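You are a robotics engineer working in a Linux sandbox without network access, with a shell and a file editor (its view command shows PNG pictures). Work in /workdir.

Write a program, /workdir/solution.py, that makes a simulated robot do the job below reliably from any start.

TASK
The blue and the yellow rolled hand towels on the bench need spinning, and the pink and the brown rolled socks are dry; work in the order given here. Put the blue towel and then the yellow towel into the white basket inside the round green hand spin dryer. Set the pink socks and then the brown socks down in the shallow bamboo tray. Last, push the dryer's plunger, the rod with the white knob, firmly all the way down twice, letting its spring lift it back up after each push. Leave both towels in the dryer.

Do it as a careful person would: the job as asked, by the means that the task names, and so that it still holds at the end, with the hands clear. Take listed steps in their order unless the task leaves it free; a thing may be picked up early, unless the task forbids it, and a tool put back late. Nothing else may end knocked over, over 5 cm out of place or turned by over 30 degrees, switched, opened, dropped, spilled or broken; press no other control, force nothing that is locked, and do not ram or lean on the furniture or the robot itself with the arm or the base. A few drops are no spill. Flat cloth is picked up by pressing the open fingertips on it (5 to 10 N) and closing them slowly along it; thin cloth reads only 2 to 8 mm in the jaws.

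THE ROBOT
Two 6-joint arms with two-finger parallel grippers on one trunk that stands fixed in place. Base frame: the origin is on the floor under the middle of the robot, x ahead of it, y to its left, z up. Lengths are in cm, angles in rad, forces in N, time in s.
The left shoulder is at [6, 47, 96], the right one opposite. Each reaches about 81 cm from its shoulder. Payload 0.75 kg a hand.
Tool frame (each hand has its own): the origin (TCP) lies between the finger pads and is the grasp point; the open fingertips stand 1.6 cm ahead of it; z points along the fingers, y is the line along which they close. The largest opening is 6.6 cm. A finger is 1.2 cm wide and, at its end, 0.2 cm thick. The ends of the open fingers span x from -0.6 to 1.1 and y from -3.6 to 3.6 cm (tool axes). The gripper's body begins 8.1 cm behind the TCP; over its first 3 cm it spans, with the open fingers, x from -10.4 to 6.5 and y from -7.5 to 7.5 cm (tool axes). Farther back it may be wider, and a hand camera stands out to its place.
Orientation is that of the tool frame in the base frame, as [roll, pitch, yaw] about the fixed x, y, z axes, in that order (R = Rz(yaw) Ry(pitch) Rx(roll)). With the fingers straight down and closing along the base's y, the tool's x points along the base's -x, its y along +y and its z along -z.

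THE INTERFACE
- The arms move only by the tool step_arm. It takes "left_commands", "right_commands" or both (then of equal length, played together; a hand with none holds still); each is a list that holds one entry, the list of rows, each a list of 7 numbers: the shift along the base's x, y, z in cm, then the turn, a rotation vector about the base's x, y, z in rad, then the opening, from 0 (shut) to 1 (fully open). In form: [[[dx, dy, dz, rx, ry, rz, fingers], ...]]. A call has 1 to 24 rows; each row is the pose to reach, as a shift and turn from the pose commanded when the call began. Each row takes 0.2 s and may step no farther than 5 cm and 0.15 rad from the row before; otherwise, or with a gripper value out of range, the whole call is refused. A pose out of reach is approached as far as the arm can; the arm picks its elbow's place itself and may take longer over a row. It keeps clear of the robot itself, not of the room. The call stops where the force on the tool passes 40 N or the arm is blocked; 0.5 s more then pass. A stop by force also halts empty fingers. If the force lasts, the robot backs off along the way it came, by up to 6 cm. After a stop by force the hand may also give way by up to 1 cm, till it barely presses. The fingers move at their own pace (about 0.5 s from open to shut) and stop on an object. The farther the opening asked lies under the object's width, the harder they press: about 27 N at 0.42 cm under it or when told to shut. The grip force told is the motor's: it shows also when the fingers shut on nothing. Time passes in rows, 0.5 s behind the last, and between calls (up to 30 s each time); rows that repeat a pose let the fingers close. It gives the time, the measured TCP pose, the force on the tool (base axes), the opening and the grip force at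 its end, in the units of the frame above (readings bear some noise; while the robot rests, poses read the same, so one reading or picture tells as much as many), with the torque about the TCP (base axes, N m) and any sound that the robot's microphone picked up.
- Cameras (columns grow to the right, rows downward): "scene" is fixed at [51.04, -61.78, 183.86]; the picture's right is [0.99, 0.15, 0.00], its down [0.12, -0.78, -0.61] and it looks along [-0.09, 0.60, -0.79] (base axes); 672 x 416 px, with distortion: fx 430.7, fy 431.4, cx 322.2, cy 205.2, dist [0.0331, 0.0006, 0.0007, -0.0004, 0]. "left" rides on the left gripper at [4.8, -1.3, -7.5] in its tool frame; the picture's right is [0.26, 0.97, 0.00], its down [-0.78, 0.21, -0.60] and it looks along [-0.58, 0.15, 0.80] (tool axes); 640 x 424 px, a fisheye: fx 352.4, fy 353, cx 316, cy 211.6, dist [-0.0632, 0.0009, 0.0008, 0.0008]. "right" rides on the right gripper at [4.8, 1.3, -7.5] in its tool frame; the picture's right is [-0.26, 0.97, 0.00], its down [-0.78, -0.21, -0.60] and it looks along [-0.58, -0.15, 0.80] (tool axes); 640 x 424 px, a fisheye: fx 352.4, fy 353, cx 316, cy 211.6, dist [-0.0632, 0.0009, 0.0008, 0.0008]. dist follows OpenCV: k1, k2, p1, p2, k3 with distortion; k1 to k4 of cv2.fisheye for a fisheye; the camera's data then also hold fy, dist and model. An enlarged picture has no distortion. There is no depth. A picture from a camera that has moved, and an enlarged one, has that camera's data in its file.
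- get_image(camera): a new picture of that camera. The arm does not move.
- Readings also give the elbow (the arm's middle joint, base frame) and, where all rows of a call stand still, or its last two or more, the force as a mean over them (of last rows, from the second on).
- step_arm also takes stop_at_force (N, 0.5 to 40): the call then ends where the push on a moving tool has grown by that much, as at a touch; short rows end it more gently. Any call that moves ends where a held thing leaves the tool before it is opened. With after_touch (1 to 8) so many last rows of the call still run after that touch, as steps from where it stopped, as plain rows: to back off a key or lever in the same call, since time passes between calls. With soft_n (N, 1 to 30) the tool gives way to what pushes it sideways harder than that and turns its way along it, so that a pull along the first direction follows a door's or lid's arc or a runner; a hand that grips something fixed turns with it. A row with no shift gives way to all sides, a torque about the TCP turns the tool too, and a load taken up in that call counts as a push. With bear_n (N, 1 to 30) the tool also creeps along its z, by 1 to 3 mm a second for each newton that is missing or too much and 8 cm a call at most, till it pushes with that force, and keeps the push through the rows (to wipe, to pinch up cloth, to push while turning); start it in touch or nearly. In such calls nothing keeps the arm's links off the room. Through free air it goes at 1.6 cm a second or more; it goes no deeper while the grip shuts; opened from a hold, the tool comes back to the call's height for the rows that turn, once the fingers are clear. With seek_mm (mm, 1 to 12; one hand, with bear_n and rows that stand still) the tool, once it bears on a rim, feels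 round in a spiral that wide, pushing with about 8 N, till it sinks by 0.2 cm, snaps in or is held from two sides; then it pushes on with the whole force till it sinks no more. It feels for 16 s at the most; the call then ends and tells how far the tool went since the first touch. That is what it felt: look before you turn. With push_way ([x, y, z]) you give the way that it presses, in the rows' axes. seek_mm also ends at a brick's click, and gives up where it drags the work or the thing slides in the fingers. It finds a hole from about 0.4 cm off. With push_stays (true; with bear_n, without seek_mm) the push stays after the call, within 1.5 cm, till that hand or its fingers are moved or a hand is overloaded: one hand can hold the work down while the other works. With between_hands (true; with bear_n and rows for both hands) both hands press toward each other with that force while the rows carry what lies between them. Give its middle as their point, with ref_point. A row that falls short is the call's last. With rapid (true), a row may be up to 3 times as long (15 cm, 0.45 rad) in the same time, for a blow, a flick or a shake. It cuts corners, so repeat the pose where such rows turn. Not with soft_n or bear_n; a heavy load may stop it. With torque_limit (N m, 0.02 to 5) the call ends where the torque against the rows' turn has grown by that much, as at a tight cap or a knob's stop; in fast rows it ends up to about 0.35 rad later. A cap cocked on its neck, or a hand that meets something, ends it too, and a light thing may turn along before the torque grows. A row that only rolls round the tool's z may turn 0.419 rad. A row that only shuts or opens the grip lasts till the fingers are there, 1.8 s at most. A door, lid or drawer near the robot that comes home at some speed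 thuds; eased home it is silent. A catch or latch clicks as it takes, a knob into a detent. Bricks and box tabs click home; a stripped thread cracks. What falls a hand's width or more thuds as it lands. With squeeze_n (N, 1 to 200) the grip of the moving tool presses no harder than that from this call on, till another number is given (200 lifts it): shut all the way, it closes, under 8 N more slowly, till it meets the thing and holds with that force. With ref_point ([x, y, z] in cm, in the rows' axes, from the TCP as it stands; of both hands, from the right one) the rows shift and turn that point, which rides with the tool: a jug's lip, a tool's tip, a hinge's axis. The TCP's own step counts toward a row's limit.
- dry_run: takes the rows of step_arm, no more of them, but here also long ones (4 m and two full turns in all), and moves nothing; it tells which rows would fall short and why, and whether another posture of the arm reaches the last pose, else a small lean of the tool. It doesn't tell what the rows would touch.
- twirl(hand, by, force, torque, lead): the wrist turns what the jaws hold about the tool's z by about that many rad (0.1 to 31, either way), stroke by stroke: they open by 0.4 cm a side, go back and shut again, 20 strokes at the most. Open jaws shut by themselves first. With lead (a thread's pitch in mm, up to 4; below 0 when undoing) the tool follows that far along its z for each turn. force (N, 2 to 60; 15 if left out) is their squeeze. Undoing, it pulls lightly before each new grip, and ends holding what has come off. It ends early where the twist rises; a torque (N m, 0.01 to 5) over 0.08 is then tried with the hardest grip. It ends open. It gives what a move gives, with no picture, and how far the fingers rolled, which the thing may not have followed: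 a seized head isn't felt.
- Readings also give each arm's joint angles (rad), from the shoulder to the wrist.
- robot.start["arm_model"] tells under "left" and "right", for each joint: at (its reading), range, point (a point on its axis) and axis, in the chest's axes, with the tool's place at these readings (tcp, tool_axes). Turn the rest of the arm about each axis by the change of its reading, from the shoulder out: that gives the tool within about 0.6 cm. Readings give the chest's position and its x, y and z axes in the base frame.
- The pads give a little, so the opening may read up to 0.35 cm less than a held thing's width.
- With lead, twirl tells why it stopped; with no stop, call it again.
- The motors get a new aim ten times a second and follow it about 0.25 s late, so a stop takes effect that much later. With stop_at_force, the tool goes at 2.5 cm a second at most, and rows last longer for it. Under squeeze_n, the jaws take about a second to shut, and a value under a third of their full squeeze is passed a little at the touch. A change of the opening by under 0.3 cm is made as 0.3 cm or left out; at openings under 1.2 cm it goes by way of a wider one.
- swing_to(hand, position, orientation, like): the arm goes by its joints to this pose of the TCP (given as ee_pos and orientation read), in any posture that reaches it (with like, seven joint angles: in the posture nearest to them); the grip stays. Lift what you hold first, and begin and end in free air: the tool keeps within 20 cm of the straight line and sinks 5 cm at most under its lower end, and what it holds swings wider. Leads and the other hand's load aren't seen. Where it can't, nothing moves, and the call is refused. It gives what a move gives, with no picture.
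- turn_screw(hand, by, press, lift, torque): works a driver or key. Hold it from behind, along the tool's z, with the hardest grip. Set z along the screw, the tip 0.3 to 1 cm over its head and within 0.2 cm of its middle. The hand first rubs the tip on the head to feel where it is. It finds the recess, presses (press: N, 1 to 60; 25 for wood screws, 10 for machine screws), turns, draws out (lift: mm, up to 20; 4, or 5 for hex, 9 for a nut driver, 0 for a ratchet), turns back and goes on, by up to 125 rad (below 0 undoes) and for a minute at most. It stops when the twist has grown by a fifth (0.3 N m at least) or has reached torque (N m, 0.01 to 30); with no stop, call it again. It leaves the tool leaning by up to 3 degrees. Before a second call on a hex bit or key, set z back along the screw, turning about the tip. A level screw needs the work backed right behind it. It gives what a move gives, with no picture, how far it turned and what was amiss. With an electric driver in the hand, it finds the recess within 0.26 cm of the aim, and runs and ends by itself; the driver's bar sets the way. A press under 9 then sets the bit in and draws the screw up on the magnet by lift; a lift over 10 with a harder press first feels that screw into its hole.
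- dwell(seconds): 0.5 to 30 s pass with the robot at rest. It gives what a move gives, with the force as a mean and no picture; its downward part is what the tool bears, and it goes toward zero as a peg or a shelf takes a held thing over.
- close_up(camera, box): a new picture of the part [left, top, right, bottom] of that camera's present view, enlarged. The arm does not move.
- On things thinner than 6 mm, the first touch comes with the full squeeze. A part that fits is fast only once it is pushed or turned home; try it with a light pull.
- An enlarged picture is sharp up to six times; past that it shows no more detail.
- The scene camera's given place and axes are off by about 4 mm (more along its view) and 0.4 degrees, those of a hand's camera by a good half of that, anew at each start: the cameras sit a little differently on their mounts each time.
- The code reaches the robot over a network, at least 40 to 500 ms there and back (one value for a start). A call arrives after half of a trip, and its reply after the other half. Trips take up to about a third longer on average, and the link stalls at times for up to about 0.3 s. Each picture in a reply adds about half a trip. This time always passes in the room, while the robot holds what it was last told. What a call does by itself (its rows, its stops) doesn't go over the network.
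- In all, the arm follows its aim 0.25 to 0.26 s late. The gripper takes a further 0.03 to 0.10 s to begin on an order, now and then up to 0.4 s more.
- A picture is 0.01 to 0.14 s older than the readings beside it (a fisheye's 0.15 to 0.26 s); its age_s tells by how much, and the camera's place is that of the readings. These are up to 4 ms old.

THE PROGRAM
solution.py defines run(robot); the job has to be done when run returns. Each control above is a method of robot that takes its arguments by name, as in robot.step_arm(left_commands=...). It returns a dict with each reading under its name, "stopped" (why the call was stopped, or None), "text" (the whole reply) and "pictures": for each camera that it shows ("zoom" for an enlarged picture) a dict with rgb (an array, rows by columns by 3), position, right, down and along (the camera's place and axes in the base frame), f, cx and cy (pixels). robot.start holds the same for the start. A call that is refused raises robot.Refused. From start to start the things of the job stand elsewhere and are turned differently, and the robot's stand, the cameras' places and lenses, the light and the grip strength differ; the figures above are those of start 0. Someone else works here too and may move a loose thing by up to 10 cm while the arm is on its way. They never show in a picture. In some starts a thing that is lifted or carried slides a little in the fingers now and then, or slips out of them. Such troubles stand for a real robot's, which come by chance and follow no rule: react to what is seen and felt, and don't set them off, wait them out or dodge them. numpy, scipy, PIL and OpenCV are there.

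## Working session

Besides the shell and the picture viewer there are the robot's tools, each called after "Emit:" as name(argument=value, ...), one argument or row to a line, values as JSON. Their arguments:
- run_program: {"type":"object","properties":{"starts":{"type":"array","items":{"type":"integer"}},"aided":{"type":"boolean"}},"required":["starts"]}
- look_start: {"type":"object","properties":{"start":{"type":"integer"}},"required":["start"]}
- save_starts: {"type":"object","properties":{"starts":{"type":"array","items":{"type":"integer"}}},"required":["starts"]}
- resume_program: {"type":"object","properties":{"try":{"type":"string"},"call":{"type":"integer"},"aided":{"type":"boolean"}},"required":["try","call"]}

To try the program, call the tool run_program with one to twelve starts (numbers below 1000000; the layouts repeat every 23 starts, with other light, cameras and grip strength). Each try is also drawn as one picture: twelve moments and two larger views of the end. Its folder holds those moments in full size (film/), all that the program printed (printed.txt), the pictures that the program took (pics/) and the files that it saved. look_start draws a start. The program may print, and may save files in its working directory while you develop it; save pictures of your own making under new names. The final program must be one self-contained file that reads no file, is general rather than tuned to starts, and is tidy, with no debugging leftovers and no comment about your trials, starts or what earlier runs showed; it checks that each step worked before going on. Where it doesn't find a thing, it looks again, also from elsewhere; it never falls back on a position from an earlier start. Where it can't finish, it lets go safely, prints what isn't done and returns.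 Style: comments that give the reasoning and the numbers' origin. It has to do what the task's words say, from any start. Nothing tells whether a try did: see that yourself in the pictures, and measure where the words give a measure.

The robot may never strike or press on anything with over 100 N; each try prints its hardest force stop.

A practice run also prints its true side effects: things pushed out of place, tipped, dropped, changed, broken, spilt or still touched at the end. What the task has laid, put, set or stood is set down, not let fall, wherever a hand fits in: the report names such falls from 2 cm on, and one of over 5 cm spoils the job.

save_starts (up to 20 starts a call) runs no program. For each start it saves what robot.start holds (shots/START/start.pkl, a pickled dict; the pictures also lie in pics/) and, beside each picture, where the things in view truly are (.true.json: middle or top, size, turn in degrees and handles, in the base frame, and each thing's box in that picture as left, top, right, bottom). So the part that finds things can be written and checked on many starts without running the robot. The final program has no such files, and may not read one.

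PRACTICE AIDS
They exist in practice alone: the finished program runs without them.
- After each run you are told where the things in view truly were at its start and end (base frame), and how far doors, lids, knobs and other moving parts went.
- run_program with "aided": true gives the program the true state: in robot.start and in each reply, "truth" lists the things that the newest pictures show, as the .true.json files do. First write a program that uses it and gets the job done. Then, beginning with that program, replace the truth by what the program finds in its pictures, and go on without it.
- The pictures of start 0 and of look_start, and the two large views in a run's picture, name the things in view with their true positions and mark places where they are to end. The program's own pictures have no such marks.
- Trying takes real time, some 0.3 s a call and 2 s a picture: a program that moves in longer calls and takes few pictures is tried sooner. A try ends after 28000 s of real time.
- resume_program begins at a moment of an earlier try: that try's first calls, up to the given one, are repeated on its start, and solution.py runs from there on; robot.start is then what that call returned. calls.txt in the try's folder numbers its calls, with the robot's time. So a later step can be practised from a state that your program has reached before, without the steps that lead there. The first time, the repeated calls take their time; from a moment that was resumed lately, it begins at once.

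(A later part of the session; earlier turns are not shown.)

Emit:
run_program(
  starts=[24,25,26,29,30,32,35,21,22],
  aided=true,
)

```text
start 24: the program ran to its end; ended at 277 s after 139 calls; force stops 0; side effects: none; picture: runs/014_start24/film.png
truly, at the start (base frame, cm): rolled hand towel middle [40.6, 5.3, 87.1], turned -159.0 degrees; hand spin dryer middle [50.5, -21.3, 95.0], turned -90.0 degrees; rolled hand towel middle [59.5, 10.5, 87.1], turned -88.0 degrees; rolled sock pair middle [48.7, 21.0, 87.7], turned -10.0 degrees; bamboo tray top [62.0, 25.0, 85.4], turned -90.0 degrees; rolled sock pair middle [43.2, 32.5, 87.7], turned -155.0 degrees; spinner plunger middle [50.5, -36.5, 105.5], slid to -0.0 (shut 0.0, open 7.0); hand spinner basket middle [50.5, -20.0, 94.7], turned to -0.0 degrees (shut 0.0, open 360.0)
truly, at the end (base frame, cm): rolled hand towel middle [53.2, -16.0, 92.1]; hand spin dryer middle [50.5, -21.3, 95.0], turned -90.0 degrees; rolled hand towel middle [47.3, -24.6, 92.1]; rolled sock pair middle [61.6, 28.3, 88.3]; bamboo tray top [62.0, 25.0, 85.4], turned -90.0 degrees; rolled sock pair middle [61.3, 19.8, 88.3]; spinner plunger middle [50.5, -36.5, 105.5], slid to -0.0 (shut 0.0, open 7.0); hand spinner basket middle [50.5, -20.0, 94.7], turned to 31969.5 degrees (shut 0.0, open 360.0)
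truly, parts that move: spinner plunger slides from 0 (shut) to 70 (open) mm: -0 at the start, -0 to 70 on the way, -0 at the end; hand spinner basket turns from 0 (shut) to 360 (open) degrees: -0 at the start, -0 to 31969.5 on the way, 31969.5 at the end; ultrasonic cleaner start button slides from 0 (shut) to 3 (open) mm: -0 at the start, -0 to -0 on the way, -0 at the end; hot towel cabinet door turns from 0 (shut) to 100 (open) degrees: 0 at the start, 0 to 0 on the way, 0 at the end; hot towel cabinet switch turns from -10 (shut) to 10 (open) degrees: -10 at the start, -10 to -10 on the way, -10 at the end
[68] deliver pink: the pink roll lies otherwise than planned
[139] Done.

start 25: the program ran to its end; ended at 283 s after 127 calls; force stops 0; side effects: none; picture: runs/014_start25/film.png
truly, at the start (base frame, cm): rolled hand towel middle [31.2, 7.9, 87.1], turned 45.0 degrees; hand spin dryer middle [40.5, -21.3, 95.0], turned -90.0 degrees; rolled hand towel middle [61.8, 2.8, 87.1], turned -126.0 degrees; rolled sock pair middle [33.3, 23.5, 87.7], turned -80.0 degrees; bamboo tray top [52.0, 25.0, 85.4], turned -90.0 degrees; rolled sock pair middle [31.8, 36.6, 87.7], turned -165.0 degrees; spinner plunger middle [40.5, -36.5, 105.5], slid to -0.0 (shut 0.0, open 7.0); hand spinner basket middle [40.5, -20.0, 94.7], turned to -0.0 degrees (shut 0.0, open 360.0); bamboo tray middle [52.0, 25.0, 85.9], turned -90.0 degrees
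truly, at the end (base frame, cm): rolled hand towel middle [46.0, -21.4, 92.1]; hand spin dryer middle [40.5, -21.3, 95.0], turned -90.0 degrees; rolled hand towel middle [35.0, -18.5, 92.1]; rolled sock pair middle [52.3, 28.6, 88.3]; bamboo tray top [52.0, 25.0, 85.4], turned -90.0 degrees; rolled sock pair middle [52.3, 20.0, 88.3]; spinner plunger middle [40.5, -36.5, 105.5], slid to -0.0 (shut 0.0, open 7.0); hand spinner basket middle [40.5, -20.0, 94.7], turned to 30746.6 degrees (shut 0.0, open 360.0); bamboo tray middle [52.0, 25.0, 85.9], turned -90.0 degrees
truly, parts that move: spinner plunger slides from 0 (shut) to 70 (open) mm: -0 at the start, -0 to 70 on the way, -0 at the end; hand spinner basket turns from 0 (shut) to 360 (open) degrees: -0 at the start, -0 to 30746.6 on the way, 30746.6 at the end; ultrasonic cleaner start button slides from 0 (shut) to 3 (open) mm: -0 at the start, -0 to -0 on the way, -0 at the end; hot towel cabinet door turns from 0 (shut) to 100 (open) degrees: 0 at the start, 0 to 0 on the way, 0 at the end; hot towel cabinet switch turns from -10 (shut) to 10 (open) degrees: -10 at the start, -10 to -10 on the way, -10 at the end; ultrasonic cleaner lid turns from 0 (shut) to 105 (open) degrees: -0 at the start, -0 to -0 on the way, -0 at the end
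[127] Done.

start 26: the program ran to its end; ended at 296 s after 148 calls; force stops 2, the hardest at 40 N; side effects: none; picture: runs/014_start26/film.png
truly, at the start (base frame, cm): rolled hand towel middle [41.7, 14.0, 87.1], turned -132.0 degrees; hand spin dryer middle [47.5, -21.4, 95.0], turned -86.0 degrees; rolled hand towel middle [61.4, 9.6, 87.1], turned 43.0 degrees; rolled sock pair middle [48.6, 26.3, 87.7], turned -92.0 degrees; bamboo tray top [62.0, 35.0, 85.4], turned -90.0 degrees; rolled sock pair middle [43.4, 39.4, 87.7], turned 8.0 degrees; spinner plunger middle [48.6, -36.6, 105.5], slid to -0.0 (shut 0.0, open 7.0); hand spinner basket middle [47.4, -20.1, 94.7], turned to -0.0 degrees (shut 0.0, open 360.0); wristwatch middle [50.0, -70.0, 85.5], turned 0.0 degrees
truly, at the end (base frame, cm): hand spin dryer middle [47.5, -21.4, 95.0], turned -86.0 degrees; rolled hand towel middle [48.4, -25.0, 92.1]; rolled sock pair middle [62.6, 29.3, 88.3]; rolled sock pair middle [63.6, 36.7, 88.3]; spinner plunger middle [48.6, -36.6, 105.5], slid to -0.0 (shut 0.0, open 7.0); hand spinner basket middle [47.4, -20.1, 94.7], turned to 37223.9 degrees (shut 0.0, open 360.0); wristwatch middle [50.0, -70.0, 85.5], turned 0.0 degrees
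truly, parts that move: spinner plunger slides from 0 (shut) to 70 (open) mm: -0 at the start, -0 to 70 on the way, -0 at the end; hand spinner basket turns from 0 (shut) to 360 (open) degrees: -0 at the start, -3 to 37223.9 on the way, 37223.9 at the end; hot towel cabinet door turns from 0 (shut) to 100 (open) degrees: 0 at the start, 0 to 0 on the way, 0 at the end; ultrasonic cleaner start button slides from 0 (shut) to 3 (open) mm: -0 at the start, -0 to -0 on the way, -0 at the end; hot towel cabinet switch turns from -10 (shut) to 10 (open) degrees: -10 at the start, -10 to -10 on the way, -10 at the end; ultrasonic cleaner lid turns from 0 (shut) to 105 (open) degrees: -0 at the start, -0 to -0 on the way, -0 at the end; iron heat dial turns from 0 (shut) to 270 (open) degrees: 0 at the start, 0 to 0 on the way, 0 at the end
[148] Done.

start 29: the program ran to its end; ended at 260 s after 126 calls; force stops 1, the hardest at 40 N; side effects: none; picture: runs/014_start29/film.png
truly, at the start (base frame, cm): rolled hand towel middle [31.1, 7.1, 87.1], turned 13.0 degrees; hand spin dryer middle [40.5, -21.3, 95.0], turned -90.0 degrees; rolled hand towel middle [51.8, 8.2, 87.1], turned 58.0 degrees; rolled sock pair middle [33.4, 22.1, 87.7], turned 129.0 degrees; bamboo tray top [52.0, 25.0, 85.4], turned -90.0 degrees; rolled sock pair middle [33.1, 34.5, 87.7], turned -102.0 degrees; spinner plunger middle [40.5, -36.5, 105.5], slid to -0.0 (shut 0.0, open 7.0); hand spinner basket middle [40.5, -20.0, 94.7], turned to -0.0 degrees (shut 0.0, open 360.0); bamboo tray middle [52.0, 25.0, 85.9], turned -90.0 degrees
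truly, at the end (base frame, cm): rolled hand towel middle [44.5, -16.7, 92.1]; hand spin dryer middle [40.5, -21.3, 95.0], turned -90.0 degrees; rolled hand towel middle [37.5, -24.7, 92.1]; rolled sock pair middle [50.7, 28.1, 88.3]; bamboo tray top [52.0, 25.0, 85.4], turned -90.0 degrees; rolled sock pair middle [51.5, 20.5, 88.3]; spinner plunger middle [40.5, -36.5, 105.5], slid to -0.0 (shut 0.0, open 7.0); hand spinner basket middle [40.5, -20.0, 94.7], turned to 31254.8 degrees (shut 0.0, open 360.0); bamboo tray middle [52.0, 25.0, 85.9], turned -90.0 degrees
truly, parts that move: spinner plunger slides from 0 (shut) to 70 (open) mm: -0 at the start, -0 to 70 on the way, -0 at the end; hand spinner basket turns from 0 (shut) to 360 (open) degrees: -0 at the start, -1.5 to 31254.8 on the way, 31254.8 at the end; ultrasonic cleaner start button slides from 0 (shut) to 3 (open) mm: -0 at the start, -0 to -0 on the way, -0 at the end; hot towel cabinet door turns from 0 (shut) to 100 (open) degrees: 0 at the start, 0 to 0 on the way, 0 at the end; hot towel cabinet switch turns from -10 (shut) to 10 (open) degrees: -10 at the start, -10 to -10 on the way, -10 at the end
[126] Done.

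start 30: the program ran to its end; ended at 287 s after 150 calls; force stops 2, the hardest at 43 N; side effects: none; picture: runs/014_start30/film.png
truly, at the start (base frame, cm): rolled hand towel middle [42.2, -0.1, 87.1], turned 135.0 degrees; hand spin dryer middle [45.5, -26.3, 95.0], turned -90.0 degrees; rolled hand towel middle [57.1, 4.4, 87.1], turned 82.0 degrees; rolled sock pair middle [38.0, 19.8, 87.7], turned -89.0 degrees; bamboo tray top [57.0, 20.0, 85.4], turned -90.0 degrees; rolled sock pair middle [37.5, 30.6, 87.7], turned -41.0 degrees; spinner plunger middle [45.5, -41.5, 105.5], slid to -0.0 (shut 0.0, open 7.0); hand spinner basket middle [45.5, -25.0, 94.7], turned to -0.0 degrees (shut 0.0, open 360.0)
truly, at the end (base frame, cm): rolled hand towel middle [43.2, -29.8, 92.1]; hand spin dryer middle [45.5, -26.3, 95.0], turned -90.0 degrees; rolled hand towel middle [45.6, -19.7, 92.1]; rolled sock pair middle [56.0, 14.1, 88.3]; rolled sock pair middle [57.1, 22.1, 88.3]; spinner plunger middle [45.6, -41.5, 105.5], slid to -0.0 (shut 0.0, open 7.0); hand spinner basket middle [45.5, -25.0, 94.7], turned to 34569.5 degrees (shut 0.0, open 360.0)
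truly, parts that move: spinner plunger slides from 0 (shut) to 70 (open) mm: -0 at the start, -0 to 70 on the way, -0 at the end; hand spinner basket turns from 0 (shut) to 360 (open) degrees: -0 at the start, -0.1 to 34569.5 on the way, 34569.5 at the end; hot towel cabinet switch turns from -10 (shut) to 10 (open) degrees: -10 at the start, -10 to -10 on the way, -10 at the end; ultrasonic cleaner start button slides from 0 (shut) to 3 (open) mm: -0 at the start, -0 to -0 on the way, -0 at the end; hot towel cabinet door turns from 0 (shut) to 100 (open) degrees: 0 at the start, 0 to 0 on the way, 0 at the end; ultrasonic cleaner lid turns from 0 (shut) to 105 (open) degrees: -0 at the start, -0 to -0 on the way, -0 at the end
[29] deliver yellow: the yellow roll is no longer there
[37] deliver yellow: the yellow roll is no longer there
[150] Done.

start 32: the program ran to its end; ended at 221 s after 119 calls; force stops 0; side effects: none; picture: runs/014_start32/film.png
truly, at the start (base frame, cm): rolled hand towel middle [34.5, -5.1, 87.1], turned 91.0 degrees; hand spin dryer middle [40.5, -31.3, 95.0], turned -90.0 degrees; rolled hand towel middle [54.1, -4.1, 87.1], turned 120.0 degrees; rolled sock pair middle [37.2, 6.0, 87.7], turned 91.0 degrees; bamboo tray top [52.0, 15.0, 85.4], turned -90.0 degrees; rolled sock pair middle [38.1, 17.9, 87.7], turned -62.0 degrees; spinner plunger middle [40.5, -46.5, 105.5], slid to -0.0 (shut 0.0, open 7.0); hand spinner basket middle [40.5, -30.0, 94.7], turned to -0.0 degrees (shut 0.0, open 360.0)
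truly, at the end (base frame, cm): rolled hand towel middle [36.0, -26.7, 92.1]; hand spin dryer middle [40.5, -31.3, 95.0], turned -90.0 degrees; rolled hand towel middle [42.2, -35.5, 92.1]; rolled sock pair middle [52.6, 17.9, 88.3]; bamboo tray top [52.0, 15.0, 85.4], turned -90.0 degrees; rolled sock pair middle [51.8, 10.3, 88.3]; spinner plunger middle [40.5, -46.5, 105.5], slid to -0.0 (shut 0.0, open 7.0); hand spinner basket middle [40.5, -30.0, 94.7], turned to 30112.2 degrees (shut 0.0, open 360.0)
truly, parts that move: spinner plunger slides from 0 (shut) to 70 (open) mm: -0 at the start, -0 to 70 on the way, -0 at the end; hand spinner basket turns from 0 (shut) to 360 (open) degrees: -0 at the start, -1.6 to 30112.2 on the way, 30112.2 at the end; hot towel cabinet switch turns from -10 (shut) to 10 (open) degrees: -10 at the start, -10 to -10 on the way, -10 at the end; ultrasonic cleaner start button slides from 0 (shut) to 3 (open) mm: -0 at the start, -0 to -0 on the way, -0 at the end; hot towel cabinet door turns from 0 (shut) to 100 (open) degrees: 0 at the start, 0 to 0 on the way, 0 at the end; ultrasonic cleaner lid turns from 0 (shut) to 105 (open) degrees: -0 at the start, -0 to -0 on the way, -0 at the end
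[71] deliver brown: the brown roll is no longer there
[119] Done.

start 35: the program ran to its end; ended at 333 s after 159 calls; force stops 2, the hardest at 40 N; side effects: none; picture: runs/014_start35/film.png
truly, at the start (base frame, cm): rolled hand towel middle [38.6, 6.9, 87.1], turned -144.0 degrees; hand spin dryer middle [40.5, -21.3, 95.0], turned -90.0 degrees; rolled hand towel middle [58.5, 6.7, 87.1], turned -46.0 degrees; rolled sock pair middle [37.8, 19.1, 87.7], turned 92.0 degrees; bamboo tray top [52.0, 25.0, 85.4], turned -90.0 degrees; rolled sock pair middle [36.1, 29.1, 87.7], turned 68.0 degrees; spinner plunger middle [40.5, -36.5, 105.5], slid to -0.0 (shut 0.0, open 7.0); hand spinner basket middle [40.5, -20.0, 94.7], turned to -0.0 degrees (shut 0.0, open 360.0); bamboo tray middle [52.0, 25.0, 85.9], turned -90.0 degrees
truly, at the end (base frame, cm): rolled hand towel middle [43.7, -15.3, 92.1]; hand spin dryer middle [40.5, -21.3, 95.0], turned -90.0 degrees; rolled hand towel middle [37.5, -24.5, 92.1]; rolled sock pair middle [55.8, 5.9, 87.9]; bamboo tray top [52.0, 25.0, 85.4], turned -90.0 degrees; rolled sock pair middle [46.0, 6.6, 87.9]; spinner plunger middle [40.5, -36.5, 105.5], slid to -0.0 (shut 0.0, open 7.0); hand spinner basket middle [40.5, -20.0, 94.7], turned to 34884.7 degrees (shut 0.0, open 360.0); bamboo tray middle [52.0, 25.0, 85.9], turned -90.0 degrees
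truly, parts that move: spinner plunger slides from 0 (shut) to 70 (open) mm: -0 at the start, -0 to 70 on the way, -0 at the end; hand spinner basket turns from 0 (shut) to 360 (open) degrees: -0 at the start, -0 to 34884.7 on the way, 34884.7 at the end; hot towel cabinet switch turns from -10 (shut) to 10 (open) degrees: -10 at the start, -10 to -10 on the way, -10 at the end; hot towel cabinet door turns from 0 (shut) to 100 (open) degrees: 0 at the start, 0 to 0 on the way, 0 at the end; ultrasonic cleaner start button slides from 0 (shut) to 3 (open) mm: -0 at the start, -0 to -0 on the way, -0 at the end; ultrasonic cleaner lid turns from 0 (shut) to 105 (open) degrees: -0 at the start, -0 to -0 on the way, -0 at the end
[67] deliver pink: the pink roll lies otherwise than planned
[159] Done.

start 21: the program ran to its end; ended at 220 s after 127 calls; force stops 0; side effects: none; picture: runs/014_start21/film.png
truly, at the start (base frame, cm): rolled hand towel middle [26.6, 24.7, 87.1], turned -99.0 degrees; hand spin dryer middle [32.2, -6.6, 95.0], turned 86.0 degrees; rolled hand towel middle [59.6, 17.0, 87.1], turned 107.0 degrees; rolled sock pair middle [26.5, 32.6, 87.7], turned 96.0 degrees; bamboo tray top [47.0, 40.0, 85.4], turned -90.0 degrees; rolled sock pair middle [33.1, 42.9, 87.7], turned -72.0 degrees; spinner plunger middle [33.1, 8.6, 105.5], slid to -0.0 (shut 0.0, open 7.0); wristwatch middle [35.0, -65.0, 85.5], turned 0.0 degrees; iron heat dial middle [56.0, -69.5, 92.9], turned to 0.0 degrees (shut 0.0, open 270.0); hand spinner basket middle [32.1, -7.9, 94.7], turned to -0.0 degrees (shut 0.0, open 360.0); iron middle [56.0, -68.0, 92.6], turned -90.0 degrees; bamboo tray middle [47.0, 40.0, 85.9], turned -90.0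 degrees
truly, at the end (base frame, cm): rolled hand towel middle [27.4, -10.9, 92.1]; hand spin dryer middle [32.2, -6.6, 95.0], turned 86.0 degrees; rolled hand towel middle [34.1, -2.8, 92.1]; rolled sock pair middle [47.1, 41.7, 88.3]; bamboo tray top [47.0, 40.0, 85.4], turned -90.0 degrees; rolled sock pair middle [47.4, 34.6, 88.3]; spinner plunger middle [33.1, 8.6, 105.5], slid to -0.0 (shut 0.0, open 7.0); wristwatch middle [35.0, -65.0, 85.5], turned 0.0 degrees; iron heat dial middle [56.0, -69.5, 92.9], turned to 0.0 degrees (shut 0.0, open 270.0); hand spinner basket middle [32.1, -7.9, 94.7], turned to 31661.3 degrees (shut 0.0, open 360.0); bamboo tray middle [47.0, 40.0, 85.9], turned -90.0 degrees; iron middle [56.0, -68.0, 92.6], turned -90.0 degrees
truly, parts that move: spinner plunger slides from 0 (shut) to 70 (open) mm: -0 at the start, -0 to 70 on the way, -0 at the end; iron heat dial turns from 0 (shut) to 270 (open) degrees: 0 at the start, 0 to 0 on the way, 0 at the end; hand spinner basket turns from 0 (shut) to 360 (open) degrees: -0 at the start, -0 to 31661.3 on the way, 31661.3 at the end; hot towel cabinet door turns from 0 (shut) to 100 (open) degrees: 0 at the start, 0 to 0 on the way, 0 at the end; hot towel cabinet switch turns from -10 (shut) to 10 (open) degrees: -10 at the start, -10 to -10 on the way, -10 at the end; ultrasonic cleaner start button slides from 0 (shut) to 3 (open) mm: -0 at the start, -0 to -0 on the way, -0 at the end; ultrasonic cleaner lid turns from 0 (shut) to 105 (open) degrees: -0 at the start, -0 to -0 on the way, -0 at the end
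[39] deliver yellow: the yellow roll doesn't lie still
[127] Done.

start 22: the program ran to its end; ended at 291 s after 138 calls; force stops 0; side effects: none; picture: runs/014_start22/film.png
truly, at the start (base frame, cm): rolled hand towel middle [49.2, 5.1, 87.1], turned 5.0 degrees; hand spin dryer middle [50.5, -21.3, 95.0], turned -90.0 degrees; rolled hand towel middle [66.9, 10.1, 87.1], turned 90.0 degrees; rolled sock pair middle [43.5, 19.8, 87.7], turned -52.0 degrees; bamboo tray top [62.0, 25.0, 85.4], turned -90.0 degrees; rolled sock pair middle [47.2, 31.3, 87.7], turned -27.0 degrees; spinner plunger middle [50.5, -36.5, 105.5], slid to -0.0 (shut 0.0, open 7.0); hand spinner basket middle [50.5, -20.0, 94.7], turned to -0.0 degrees (shut 0.0, open 360.0)
truly, at the end (base frame, cm): rolled hand towel middle [54.6, -23.2, 92.1]; hand spin dryer middle [50.5, -21.3, 95.0], turned -90.0 degrees; rolled sock pair middle [62.7, 20.0, 88.3]; rolled sock pair middle [62.4, 27.1, 88.3]; spinner plunger middle [50.5, -36.5, 105.5], slid to -0.0 (shut 0.0, open 7.0); hand spinner basket middle [50.5, -20.0, 94.7], turned to 31493.3 degrees (shut 0.0, open 360.0)
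truly, parts that move: spinner plunger slides from 0 (shut) to 70 (open) mm: -0 at the start, -0 to 70 on the way, -0 at the end; hand spinner basket turns from 0 (shut) to 360 (open) degrees: -0 at the start, -0 to 31493.3 on the way, 31493.3 at the end; hot towel cabinet switch turns from -10 (shut) to 10 (open) degrees: -10 at the start, -10 to -10 on the way, -10 at the end; hot towel cabinet door turns from 0 (shut) to 100 (open) degrees: 0 at the start, 0 to 0 on the way, 0 at the end; ultrasonic cleaner start button slides from 0 (shut) to 3 (open) mm: -0 at the start, -0 to -0 on the way, -0 at the end; ultrasonic cleaner lid turns from 0 (shut) to 105 (open) degrees: -0 at the start, -0 to -0 on the way, -0 at the end
[138] Done.
```

```bash
cd /workdir; ls; wc -l dev/src/*.py; ls dev; ls tries 2>/dev/null | tail -30
```

```text
dev
pics
runs
shots
solution.py
start0
  118 dev/src/00_head.py
  119 dev/src/10_picture.py
  235 dev/src/20_find.py
  154 dev/src/30_model.py
  288 dev/src/40_plan.py
  150 dev/src/50_arm.py
  529 dev/src/60_job.py
 1593 total
a.png
build.sh
col.py
col2.py
col3.pkl
col3.py
col4.py
exp_pump.py
lib0.py
load.py
m.py
m0.png
m1.png
m2.png
m3.png
mont.py
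o1.txt
o2.txt
o_new.pkl
o_old.pkl
old
ov1.py
p2.py
p3.py
p4.py
r.py
rec.py
show.py
src
src_v1_airhandover
src_v2
t
t1.py
t10.py
t11.py
t12.py
t13.py
t14.py
t15.py
t16.py
t17.py
t18.py
t19.py
t2.py
t20.py
t21.py
t3.py
t4.py
t5.py
t6.py
t7.py
t8.py
t9.py
tail.py
tr.py
v.py
```

```bash
cd /workdir/dev; cat src/00_head.py src/10_picture.py src/20_find.py
```

```text
"""Load a hand spin dryer with two towels, put two sock rolls in a tray, and pump the dryer twice.

Lengths are in cm, forces in N, and angles in rad unless a name or comment says degrees.
"""
from collections import namedtuple
from types import SimpleNamespace

import cv2
import numpy as np
from scipy.optimize import least_squares
from scipy.spatial.transform import Rotation

UP = np.array([0.0, 0.0, 1.0])

# The things of the job, as measured in enlarged pictures.
BENCH_Z = 85.0
TUB_RADIUS, TUB_FOOT_RADIUS, TUB_TOP = 13.0, 12.5, 105.0
BASKET_RADIUS, BASKET_TOP = 11.0, 103.0
BASKET_FLOOR_RADIUS, BASKET_FLOOR = 10.0, 90.2
PLUNGER_OFFSET, PLUNGER_TRAVEL = 16.5, 7.0      # from the tub's axis; from rest to its stop
KNOB_RADIUS, KNOB_THICKNESS, KNOB_TOP = 3.0, 2.0, 107.5
HOUSING_HALF, HOUSING_TOP = 3.5, 97.5           # the green block that carries the plunger
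TRAY_HALF, TRAY_FLOOR, TRAY_TOP = np.array([10.0, 7.5]), 85.4, 86.8
ROLL_SIZE = {"blue": (2.1, 6.25), "yellow": (2.1, 6.25),     # radius, half length
             "pink": (2.75, 4.25), "brown": (2.75, 4.25)}


def unit(v):
    return v / np.linalg.norm(v, axis=-1, keepdims=True)


def heading(angle):
    """The level unit vector at this angle from the base's x."""
    angle = np.asarray(angle, float)
    return np.stack([np.cos(angle), np.sin(angle), np.zeros_like(angle)], -1)


def bearing(v):
    return np.arctan2(v[..., 1], v[..., 0])


def turn(rotation_vector):
    return Rotation.from_rotvec(rotation_vector).as_matrix()


def turn_between(start, end):
    """The rotation vector, in base axes, that takes one orientation to another."""
    return Rotation.from_matrix(end @ np.swapaxes(start, -1, -2)).as_rotvec()


def about(axis, angle):
    """Rotation matrices about the x (0), y (1) or z (2) axis, for an array of angles."""
    angle = np.asarray(angle, float)
    i, j = (axis + 1) % 3, (axis + 2) % 3
    m = np.zeros(angle.shape + (3, 3))
    m[..., axis, axis] = 1
    m[..., i, i] = m[..., j, j] = np.cos(angle)
    m[..., j, i] = np.sin(angle)
    m[..., i, j] = -np.sin(angle)
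    return m


class Cylinder:
    """A roll, the tub or the knob; `foot` is the radius at the end that the axis points away from."""

    def __init__(self, centre, axis, radius, half, foot=None):
        self.centre, self.axis = np.array(centre, float), unit(np.array(axis, float))
        self.radius, self.half = radius, half
        self.foot = radius if foot is None else foot

    def moved(self, centre, axis=None):
        return Cylinder(centre, self.axis if axis is None else axis, self.radius, self.half, self.foot)

    def ray_gap(self, origin, rays):
        """How far each ray passes outside (+) or inside (-) the outline.

        A convex body is the meet of its tangent planes, so this is the largest distance
        to a tangent plane among those that run parallel to the ray.
        """
        cos = rays @ self.axis
        along = self.axis - cos[:, None] * rays
        sin = np.maximum(np.linalg.norm(along, axis=1), 1e-6)
        along /= sin[:, None]
        offset = origin - self.centre
        u, v = along @ offset, np.abs(np.cross(rays, along) @ offset)
        phi = np.linspace(0, np.pi, 37)
        axial = sin[:, None] * np.cos(phi)
        radial = np.sqrt(1 - np.minimum(axial ** 2, 1))
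        support = np.maximum(self.half * axial + self.radius * radial,
                             -self.half * axial + self.foot * radial)
        return (u[:, None] * np.cos(phi) + v[:, None] * np.sin(phi) - support).max(1)

    def distance(self, points):
        """Signed distance of points from the surface."""
        offset = points - self.centre
        along = offset @ self.axis
        across = np.sqrt(np.maximum((offset ** 2).sum(-1) - along ** 2, 0))
        return corner_distance(across - self.radius, np.abs(along) - self.half)


def corner_distance(a, b):
    """Signed distance from a body, given the distances from two of its faces that meet squarely."""
    return np.hypot(np.maximum(a, 0), np.maximum(b, 0)) + np.minimum(np.maximum(a, b), 0)


def lying_roll(colour, xy, angle, floor=BENCH_Z):
    radius, half = ROLL_SIZE[colour]
    return Cylinder([xy[0], xy[1], floor + radius], heading(angle), radius, half)


def standing_tub(xy):
    return Cylinder([xy[0], xy[1], (TUB_TOP + BENCH_Z) / 2], UP, TUB_RADIUS,
                    (TUB_TOP - BENCH_Z) / 2, TUB_FOOT_RADIUS)


def raised_knob(xy):
    return Cylinder([xy[0], xy[1], KNOB_TOP - KNOB_THICKNESS / 2], UP, KNOB_RADIUS, KNOB_THICKNESS / 2 - 0.2)


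# ---------------------------------------------------------------- pictures

class Picture:
    """A camera picture with its geometry and its pixels sorted by colour."""

    def __init__(self, data):
        self.rgb = np.asarray(data["rgb"])
        self.size = np.array(self.rgb.shape[1::-1])
        self.origin = np.array(data["position"], float)
        self.axes = np.array([data["right"], data["down"], data["along"]], float).T
        self.focal = np.array([data["f"], data.get("fy", data["f"])])
        self.middle = np.array([data["cx"], data["cy"]])
        self.fisheye = data.get("model") == "fisheye"
        self.dist = np.array(data.get("dist", np.zeros(4)), float)
        self.masks = colour_masks(self.rgb)

    def _distort(self, r):
        k = self.dist if self.fisheye else self.dist[:2]
        return r * (1 + sum(c * r ** (2 * n + 2) for n, c in enumerate(k)))

    def project(self, points):
        local = (np.asarray(points, float) - self.origin) @ self.axes
        off_axis = np.maximum(np.hypot(local[..., 0], local[..., 1]), 1e-9)
        r = np.minimum(np.arctan2(off_axis, local[..., 2]), 1.5)
        r = self._distort(r if self.fisheye else np.minimum(np.tan(r), 2.0))
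        return self.middle + self.focal * local[..., :2] * (r / off_axis)[..., None]

    def rays(self, pixels):
        flat = (np.asarray(pixels, float) - self.middle) / self.focal
        seen = np.maximum(np.linalg.norm(flat, axis=-1, keepdims=True), 1e-9)
        r = seen
        for _ in range(8):
            r = r * seen / self._distort(r)
        angle = r if self.fisheye else np.arctan(r)
        return np.concatenate([flat / seen * np.sin(angle), np.cos(angle)], -1) @ self.axes.T

    def on_level(self, pixels, z):
        rays = self.rays(pixels)
        return self.origin + rays * (z - self.origin[2]) / np.minimum(rays[..., 2:], -1e-3)

    def sample(self, image, points, outside=0):
        """The image's values where these points show."""
        pixels = np.round(self.project(points)).astype(int)
        inside = ((pixels >= 0) & (pixels < self.size)).all(-1)
        pixels = np.clip(pixels, 0, self.size - 1)
        return np.where(inside, image[pixels[..., 1], pixels[..., 0]], outside)

    def hide_fingers(self, position, axes, width):
        """The glossy fingers mirror the colours near them, so they are blanked by their known shape."""
        corners = np.array([[x, y, z] for x0, x1, thick, z in ((-0.2, 0.9, 0.2, 1.6), (-1.7, 2.0, 1.3, -2.2),
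                                                               (-2.7, 3.0, 2.2, -5.0), (-2.7, 2.8, 2.2, -6.6))
                            for x in (x0, x1) for y in (width / 2, width / 2 + thick)])
        covered = np.zeros(self.rgb.shape[:2], np.uint8)
        for sign in (1, -1):
            pixels = self.project(position + (corners * [1, sign, 1]) @ axes.T)
            cv2.fillConvexPoly(covered, cv2.convexHull(np.round(pixels).astype(np.int32)), 1)
        covered = cv2.dilate(covered, np.ones((17, 17), np.uint8)) > 0
        self.masks = {name: mask | covered if name == "black" else mask & ~covered
                      for name, mask in self.masks.items()}

    def shift(self, pivot, offset, twist):
        """Turn the camera about a point and then move it."""
        self.origin = pivot + offset + turn(twist) @ (self.origin - pivot)
        self.axes = turn(twist) @ self.axes

    def blobs(self, colour, least=25):
        """The patches of a colour, largest first, each as a mask and its middle pixel."""
        count, labels, stats, middles = cv2.connectedComponentsWithStats(self.masks[colour].astype(np.uint8))
        order = sorted(range(1, count), key=lambda n: -stats[n, cv2.CC_STAT_AREA])
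        return [(labels == n, middles[n]) for n in order[:25] if stats[n, cv2.CC_STAT_AREA] >= least]

    def outline(self, mask, hiders, inside, count=100):
        """Rays through the mask's edges that face away from the pixel `inside`,
        except where the picture's frame or a hider makes that edge."""
        contours, _ = cv2.findContours(mask.astype(np.uint8), cv2.RETR_EXTERNAL, cv2.CHAIN_APPROX_NONE)
        if not contours:
            return np.zeros((0, 3))
        edge = np.concatenate(contours)[:, 0]
        hidden = np.any([self.masks[name] for name in hiders], axis=0).astype(np.uint8)
        hidden[[0, -1]] = hidden[:, [0, -1]] = 1
        hidden = cv2.dilate(hidden, np.ones((9, 9), np.uint8))
        beyond = np.round(edge + 4 * unit(edge - inside + 1e-6)).astype(int).clip(0, self.size - 1)
        edge = edge[(hidden[edge[:, 1], edge[:, 0]] == 0) & ~mask[beyond[:, 1], beyond[:, 0]]]
        return self.rays(edge[::len(edge) // count + 1])


def colour_masks(rgb):
    """Sort the pixels by hue, after using the bench's wood to take out the camera's colour cast."""
    image = cv2.GaussianBlur(rgb.astype(np.float32) / 255, (0, 0), 1.0)
    hue, sat, value = cv2.split(cv2.cvtColor(image, cv2.COLOR_RGB2HSV))
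    wood = (hue > 24) & (hue < 44) & (sat > 0.25) & (sat < 0.55) & (value > 0.35) & (value < 0.97)
    level = 0.6
    if wood.mean() > 0.02:
        tone = np.median(image[wood], axis=0)
        level = tone[0]
        image = image * (np.float32([1.0, 0.829, 0.62]) * level / tone)     # hue 33 deg, saturation 0.38
        hue, sat, value = cv2.split(cv2.cvtColor(image, cv2.COLOR_RGB2HSV))
    hue = (hue + 60) % 360 - 60                 # degrees; keeps pink in one piece
    chroma, value = sat * value / level, value / level
    # In shade, wood and brown wool both grow more saturated and turn by some degrees toward yellow.
    warm = hue - 15 * (sat - 0.4)
    coloured = chroma > 0.08
    # The yellow towel keeps a hue of 47 degrees and more; wood comes up to that in deep shade only.
    yellowish = ((warm > 41.5) | (hue > 46 + 25 * np.maximum(0.6 - value, 0))) & (hue < 65)
    masks = {
        "green": coloured & (hue > 68) & (hue < 135) & (sat > 0.42),
        "blue": coloured & (hue > 190) & (hue < 235) & (sat > 0.33),
        "pink": coloured & (hue > -45) & (hue < 5) & (sat > 0.2) & (value > 0.3),
        "yellow": yellowish & (sat > 0.26) & (value > 0.3 + np.maximum(0.6 - sat, 0) * 1.8),
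        "brown": coloured & (warm > 8) & (warm < 26) & (sat > 0.25) & (chroma > 0.11) & (value < 1.0),
        "wood": (warm > 27) & (warm < 41) & ~yellowish & (sat > 0.2) & (value > 0.4),
        "white": (sat < 0.2) & (value > 0.7),
        "black": (value < 0.4) & (chroma < 0.1),
    }
    # Opening removes the thin fringes where two other colours blend.
    kernel = cv2.getStructuringElement(cv2.MORPH_ELLIPSE, (5, 5))
    return {name: cv2.morphologyEx(m.astype(np.uint8), cv2.MORPH_OPEN, kernel) > 0 for name, m in masks.items()}


# ---------------------------------------------------------------- finding things

# The part of the bench that the arms can reach: least and greatest x and y.
WORK_AREA = np.array([[18.0, -65.0], [80.0, 60.0]])


def in_work_area(point):
    return bool(((point[:2] > WORK_AREA[0]) & (point[:2] < WORK_AREA[1])).all())


def soften(residuals, scale):
    """Cauchy's loss in the form of a residual: what lies far beyond `scale` hardly pulls any more."""
    return scale * np.sign(residuals) * np.sqrt(np.log1p((residuals / scale) ** 2))


def robust_fit(residuals, guess, scales):
    """Least squares that trusts far-off points less from one scale to the next; gives the values and the cost."""
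    for scale in scales:
        result = least_squares(residuals, guess, args=(scale,), max_nfev=25)
        guess = result.x
    return guess, result.cost


def hiders_of(colour):
    """What may stand in front of a thing and cut its outline short."""
    return ["black"] if colour == "green" else [c for c in ("black", "green", *ROLL_SIZE) if c != colour]


def outline_shares(picture, body, mask):
    """Of the body's outline: the share that shows the mask, and the share that shows bare bench.
    Third, the share of the mask that spills over the outline."""
    toward = unit(body.centre - picture.origin)
    first = unit(np.cross(toward, [0.1, 0.7, 0.7]))
    grid = np.linspace(-1.3, 1.3, 40) * np.hypot(body.radius, body.half)
    points = (body.centre + grid[:, None, None] * first + grid[:, None] * np.cross(toward, first)).reshape(-1, 3)
    points = points[body.ray_gap(picture.origin, unit(points - picture.origin)) < -0.25]
    pixels = np.argwhere(mask)[:, ::-1]
    spill = body.ray_gap(picture.origin, picture.rays(pixels[::len(pixels) // 300 + 1])) > 0.5
    if not len(points):
        return 0.0, 1.0, 1.0
    return picture.sample(mask, points).mean(), picture.sample(picture.masks["wood"], points).mean(), spill.mean()


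def tub_outline(picture, tub, within):
    inside = picture.project(tub.centre + UP * tub.half / 2)
    rays = picture.outline(picture.masks["green"], hiders_of("green"), inside, 500)
    return rays[np.abs(tub.ray_gap(picture.origin, rays)) < within]


def find_tub(picture):
    """The upright cylinder whose outline best fits a green patch, and the share of that outline that is met."""
    best, best_share = None, 0.25
    for mask, middle in picture.blobs("green", 500)[:4]:
        for height in (TUB_TOP, (TUB_TOP + BENCH_Z) / 2):
            tub = standing_tub(picture.on_level(middle, height))
            for within, scales in ((12, (4, 1.5)), (3, (1, 0.3))):
                rays = tub_outline(picture, tub, within)
                if len(rays) < 30 or not in_work_area(tub.centre):
                    break
                tub = standing_tub(robust_fit(lambda p, s: soften(standing_tub(p).ray_gap(picture.origin, rays), s),
                                              tub.centre[:2], scales)[0])
            else:
                # The share is counted in sectors around the line of sight.
                met = picture.project(picture.origin + tub_outline(picture, tub, 0.5)) - picture.project(tub.centre)
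                share = len(np.unique(np.floor(bearing(met) / np.pi * 18))) / 36
                seen, bare, _ = outline_shares(picture, tub, picture.masks["green"])
                if share > best_share and seen > 0.15 and bare < 0.1:
                    best, best_share = tub, share
    return best, best_share


def knob_agreement(picture, tops):
    """For each place of the knob's top, 0 to 1: is there an even white disc with an edge all round?"""
    image = cv2.GaussianBlur(picture.rgb.astype(np.float32), (0, 0), 1.0)
    spokes = heading(np.arange(32) * np.pi / 16)
    # Seen aslant, the far half of the outline is the knob's upper edge and the near half its lower one.
    sight = unit(tops - picture.origin)
    rim = KNOB_RADIUS * spokes + 0.7 * np.clip(4 * sight @ spokes.T, -1, 1)[..., None] * UP
    middles = tops[:, None] - UP * KNOB_THICKNESS / 2

    def colours(scale):
        return np.stack([picture.sample(image[..., c], middles + scale * rim) for c in range(3)], -1)

    white = picture.sample(picture.masks["white"], middles + 0.75 * rim)
    shown = picture.sample(~picture.masks["black"], middles + 1.2 * rim)
    edge = np.minimum(np.abs(colours(0.85) - colours(1.15)).max(-1) / 30, 1)
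    uneven = np.median(np.abs(colours(0.3) - colours(0.55)).max(-1), axis=1)
    return (white * shown * edge).sum(1) / np.maximum(shown.sum(1), 20) / (1 + (uneven / 12) ** 2)


def peak(places, scores, band=0.1):
    """The middle of the plateau at the top of the scores."""
    return np.average(places, axis=0, weights=np.maximum(scores - scores.max() + band, 0))


def plunger_agreement(picture, tub, angles):
    """For each bearing from the tub's axis: how well knob and housing are seen there."""
    feet = np.append(tub.centre[:2], 0) + PLUNGER_OFFSET * heading(angles)
    block = np.array([[a, b, z] for a in (-3, 0, 3) for b in (-3, 0, 3) for z in (86, 90, 94, HOUSING_TOP - 1)])
    points = (feet[:, None] + block @ np.swapaxes(about(2, angles), 1, 2)).reshape(-1, 3)
    votes = picture.sample(picture.masks["green"].astype(float) - picture.masks["wood"], points)
    votes[tub.ray_gap(picture.origin, unit(points - picture.origin)) < 0.5] = 0
    return knob_agreement(picture, feet + UP * KNOB_TOP) + votes.reshape(len(angles), -1).mean(1)


def floor_under(picture, pixel, tub):
    """The floor that a roll at this pixel lies on: the basket's if it shows through the tub's mouth."""
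    at_rim = picture.on_level(pixel, TUB_TOP)
    inside = picture.origin[2] > TUB_TOP and np.linalg.norm((at_rim - tub.centre)[:2]) < TUB_RADIUS
    return BASKET_FLOOR if inside else BENCH_Z


class Sighting:
    """A roll in one picture: where it lies, the rays through its outline, and the share of it in view."""

    def __init__(self, roll, rays, share):
        self.roll, self.rays, self.share = roll, rays, share


def find_roll(picture, colour, tub, expected=None):
    """The lying roll whose outline best fits a patch of this colour, or None."""
    best, best_score = None, 0.08
    for mask, middle in picture.blobs(colour, 60):
        floor = floor_under(picture, middle, tub)
        guess = picture.on_level(middle, floor + ROLL_SIZE[colour][0])
        # A roll shows 55 square cm at most; the rest allows for a nearer end and for the lens.
        area = mask.sum() * np.linalg.norm(guess - picture.origin) ** 2 / picture.focal.prod()
        starts = [(*guess[:2], angle) for angle in np.arange(4) * np.pi / 4 if in_work_area(guess) and 5 < area < 110]
        # Seen from close by and end on, it looks larger still, so the expected place is tried regardless.
        if expected is not None and (starts or expected.ray_gap(picture.origin, picture.rays([middle]))[0] < 0):
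            starts.insert(0, (*expected.centre[:2], bearing(expected.axis)))
        rays = picture.outline(mask, hiders_of(colour), middle) if starts else []
        if len(rays) < 15:
            continue
        for start in starts:
            # The faint pull toward the start only settles what hidden ends leave open.
            p, cost = robust_fit(lambda p, s: np.append(
                soften(lying_roll(colour, p, p[2], floor).ray_gap(picture.origin, rays), s), 0.03 * (p - start)[:2]),
                start, (1.0, 0.2))
            roll = lying_roll(colour, p, p[2], floor)
            seen, bare, spill = outline_shares(picture, roll, mask)
            score = seen - 1.5 * bare - 2 * spill - 3 * cost / len(rays)
            if score > best_score + 0.02:
                best, best_score = Sighting(roll, rays, seen), score
    return best


def outline_residuals(body, origin, rays, scale):
    """An outline's misfit in standard deviations: a colour edge is good to about 1.5 pixels,
    and its points err alike, so together they count as twelve."""
    sigma = 0.04 + 0.004 * np.linalg.norm(body.centre - origin)
    return soften(body.ray_gap(origin, rays) / sigma, scale) * np.sqrt(12 / max(len(rays), 40))


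def register(picture, pivot, tub, rolls, sightings, doubt):
    """How a hand's camera has to be moved and turned about `pivot` for its picture to fit the known things.

    `doubt` holds the six standard deviations of that. The sighted rolls are fitted along with it
    and returned; one that is far from its known place counts as moved and stops serving as a mark.
    """
    names = list(sightings)
    tub_rays = tub_outline(picture, tub, 1.0 + 40 * doubt[3:].max())

    def placed(p):
        return {name: sightings[name].roll.moved(sightings[name].roll.centre + [x, y, 0],
                                                 about(2, angle) @ sightings[name].roll.axis)
                for name, (x, y, angle) in zip(names, p[6:].reshape(-1, 3))}

    def residuals(p, scale):
        rotation = turn(p[3:6])
        origin = pivot + p[:3] + rotation @ (picture.origin - pivot)
        parts = [p[:6] / doubt, 0.02 * p[6:]]
        if len(tub_rays) > 20:
            parts.append(outline_residuals(tub, origin, tub_rays @ rotation.T, scale))
        for name, roll in placed(p).items():
            parts.append(outline_residuals(roll, origin, sightings[name].rays @ rotation.T, scale))
            if name in rolls:
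                parts.append(soften((roll.centre - rolls[name].centre)[:2] / 0.5, scale))
                parts.append(soften(np.cross(roll.axis, rolls[name].axis)[2:] / 0.05, scale))
        return np.concatenate(parts)

    p, _ = robust_fit(residuals, np.zeros(6 + 3 * len(names)), (10, 3, 1))
    return p[:3], p[3:6], placed(p)


def find_tray(picture, middle, span, step=0.25):
    """The tray's x, y and angle within a square of the bench, and the strength of its edges.

    The tray has the bench's colour, so it is found by its four walls: the picture is laid flat
    at the height of their top and of their foot, and a rectangle is slid over the edges in both.
    """
    grey = np.log(cv2.GaussianBlur(picture.rgb.astype(np.float32).mean(2), (0, 0), 0.7) + 10)
    other = np.any([m for name, m in picture.masks.items() if name != "wood"], axis=0)
    other = cv2.dilate(other.astype(np.uint8), np.ones((5, 5), np.uint8))
    line = np.arange(-span, span + step / 2, step)
    grid = np.stack(np.meshgrid(line, line), -1)

    def flat(image, z, border):
        points = np.concatenate([middle[:2] + grid, np.full(grid.shape[:2] + (1,), z)], -1)
        pixels = picture.project(points).astype(np.float32)
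        return cv2.remap(image, pixels, None, cv2.INTER_LINEAR, borderValue=border)

    levels = [(flat(grey, z, 0), flat(other, z, 1)) for z in (TRAY_TOP, BENCH_Z + 0.2)]
    wood = flat(picture.masks["wood"].astype(np.float32), BENCH_Z, 0)
    centre = (len(line) - 1) / 2
    half = np.round((TRAY_HALF - 0.3) / step).astype(int)

    def best_at(angle):
        warp = cv2.getRotationMatrix2D((centre, centre), np.degrees(angle), 1)

        def turned(image, border=0):
            return cv2.warpAffine(image, warp, image.shape, borderValue=border)

        walls = []
        for across in (0, 1):
            strength = 0
            for image, blank in levels:
                slope = cv2.Sobel(turned(image), cv2.CV_32F, 1 - across, across) / (8 * step)
                # Where a wall would be hidden, it counts like the bench's grain: neither for nor against.
                slope[cv2.dilate(turned(blank, 1), np.ones((3, 3), np.uint8)) > 0] = 0.05
                length = (3, 2 * half[1] - 7) if across == 0 else (2 * half[0] - 7, 3)
                strength = strength + np.sqrt(cv2.blur(np.minimum(np.abs(slope), 0.5), length).clip(0))
            walls += [np.roll(strength, sign * half[across], 1 - across) for sign in (1, -1)]
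        score = np.prod(walls, axis=0) ** 0.25
        score[cv2.blur(turned(wood), tuple(2 * half)) < 0.3] = 0
        score[:half[1]] = score[-half[1]:] = score[:, :half[0]] = score[:, -half[0]:] = 0
        row, column = np.unravel_index(score.argmax(), score.shape)
        xy = middle[:2] + about(2, angle)[:2, :2] @ [line[column], line[row]]
        return score.max(), xy[0], xy[1], angle

    angle = max(best_at(a) for a in np.radians(np.arange(0, 180, 4.0)))[3]
    strength, *pose = max(best_at(angle + a) for a in np.radians(np.arange(-3, 3.1, 1.0)))
    return np.array(pose), strength
```

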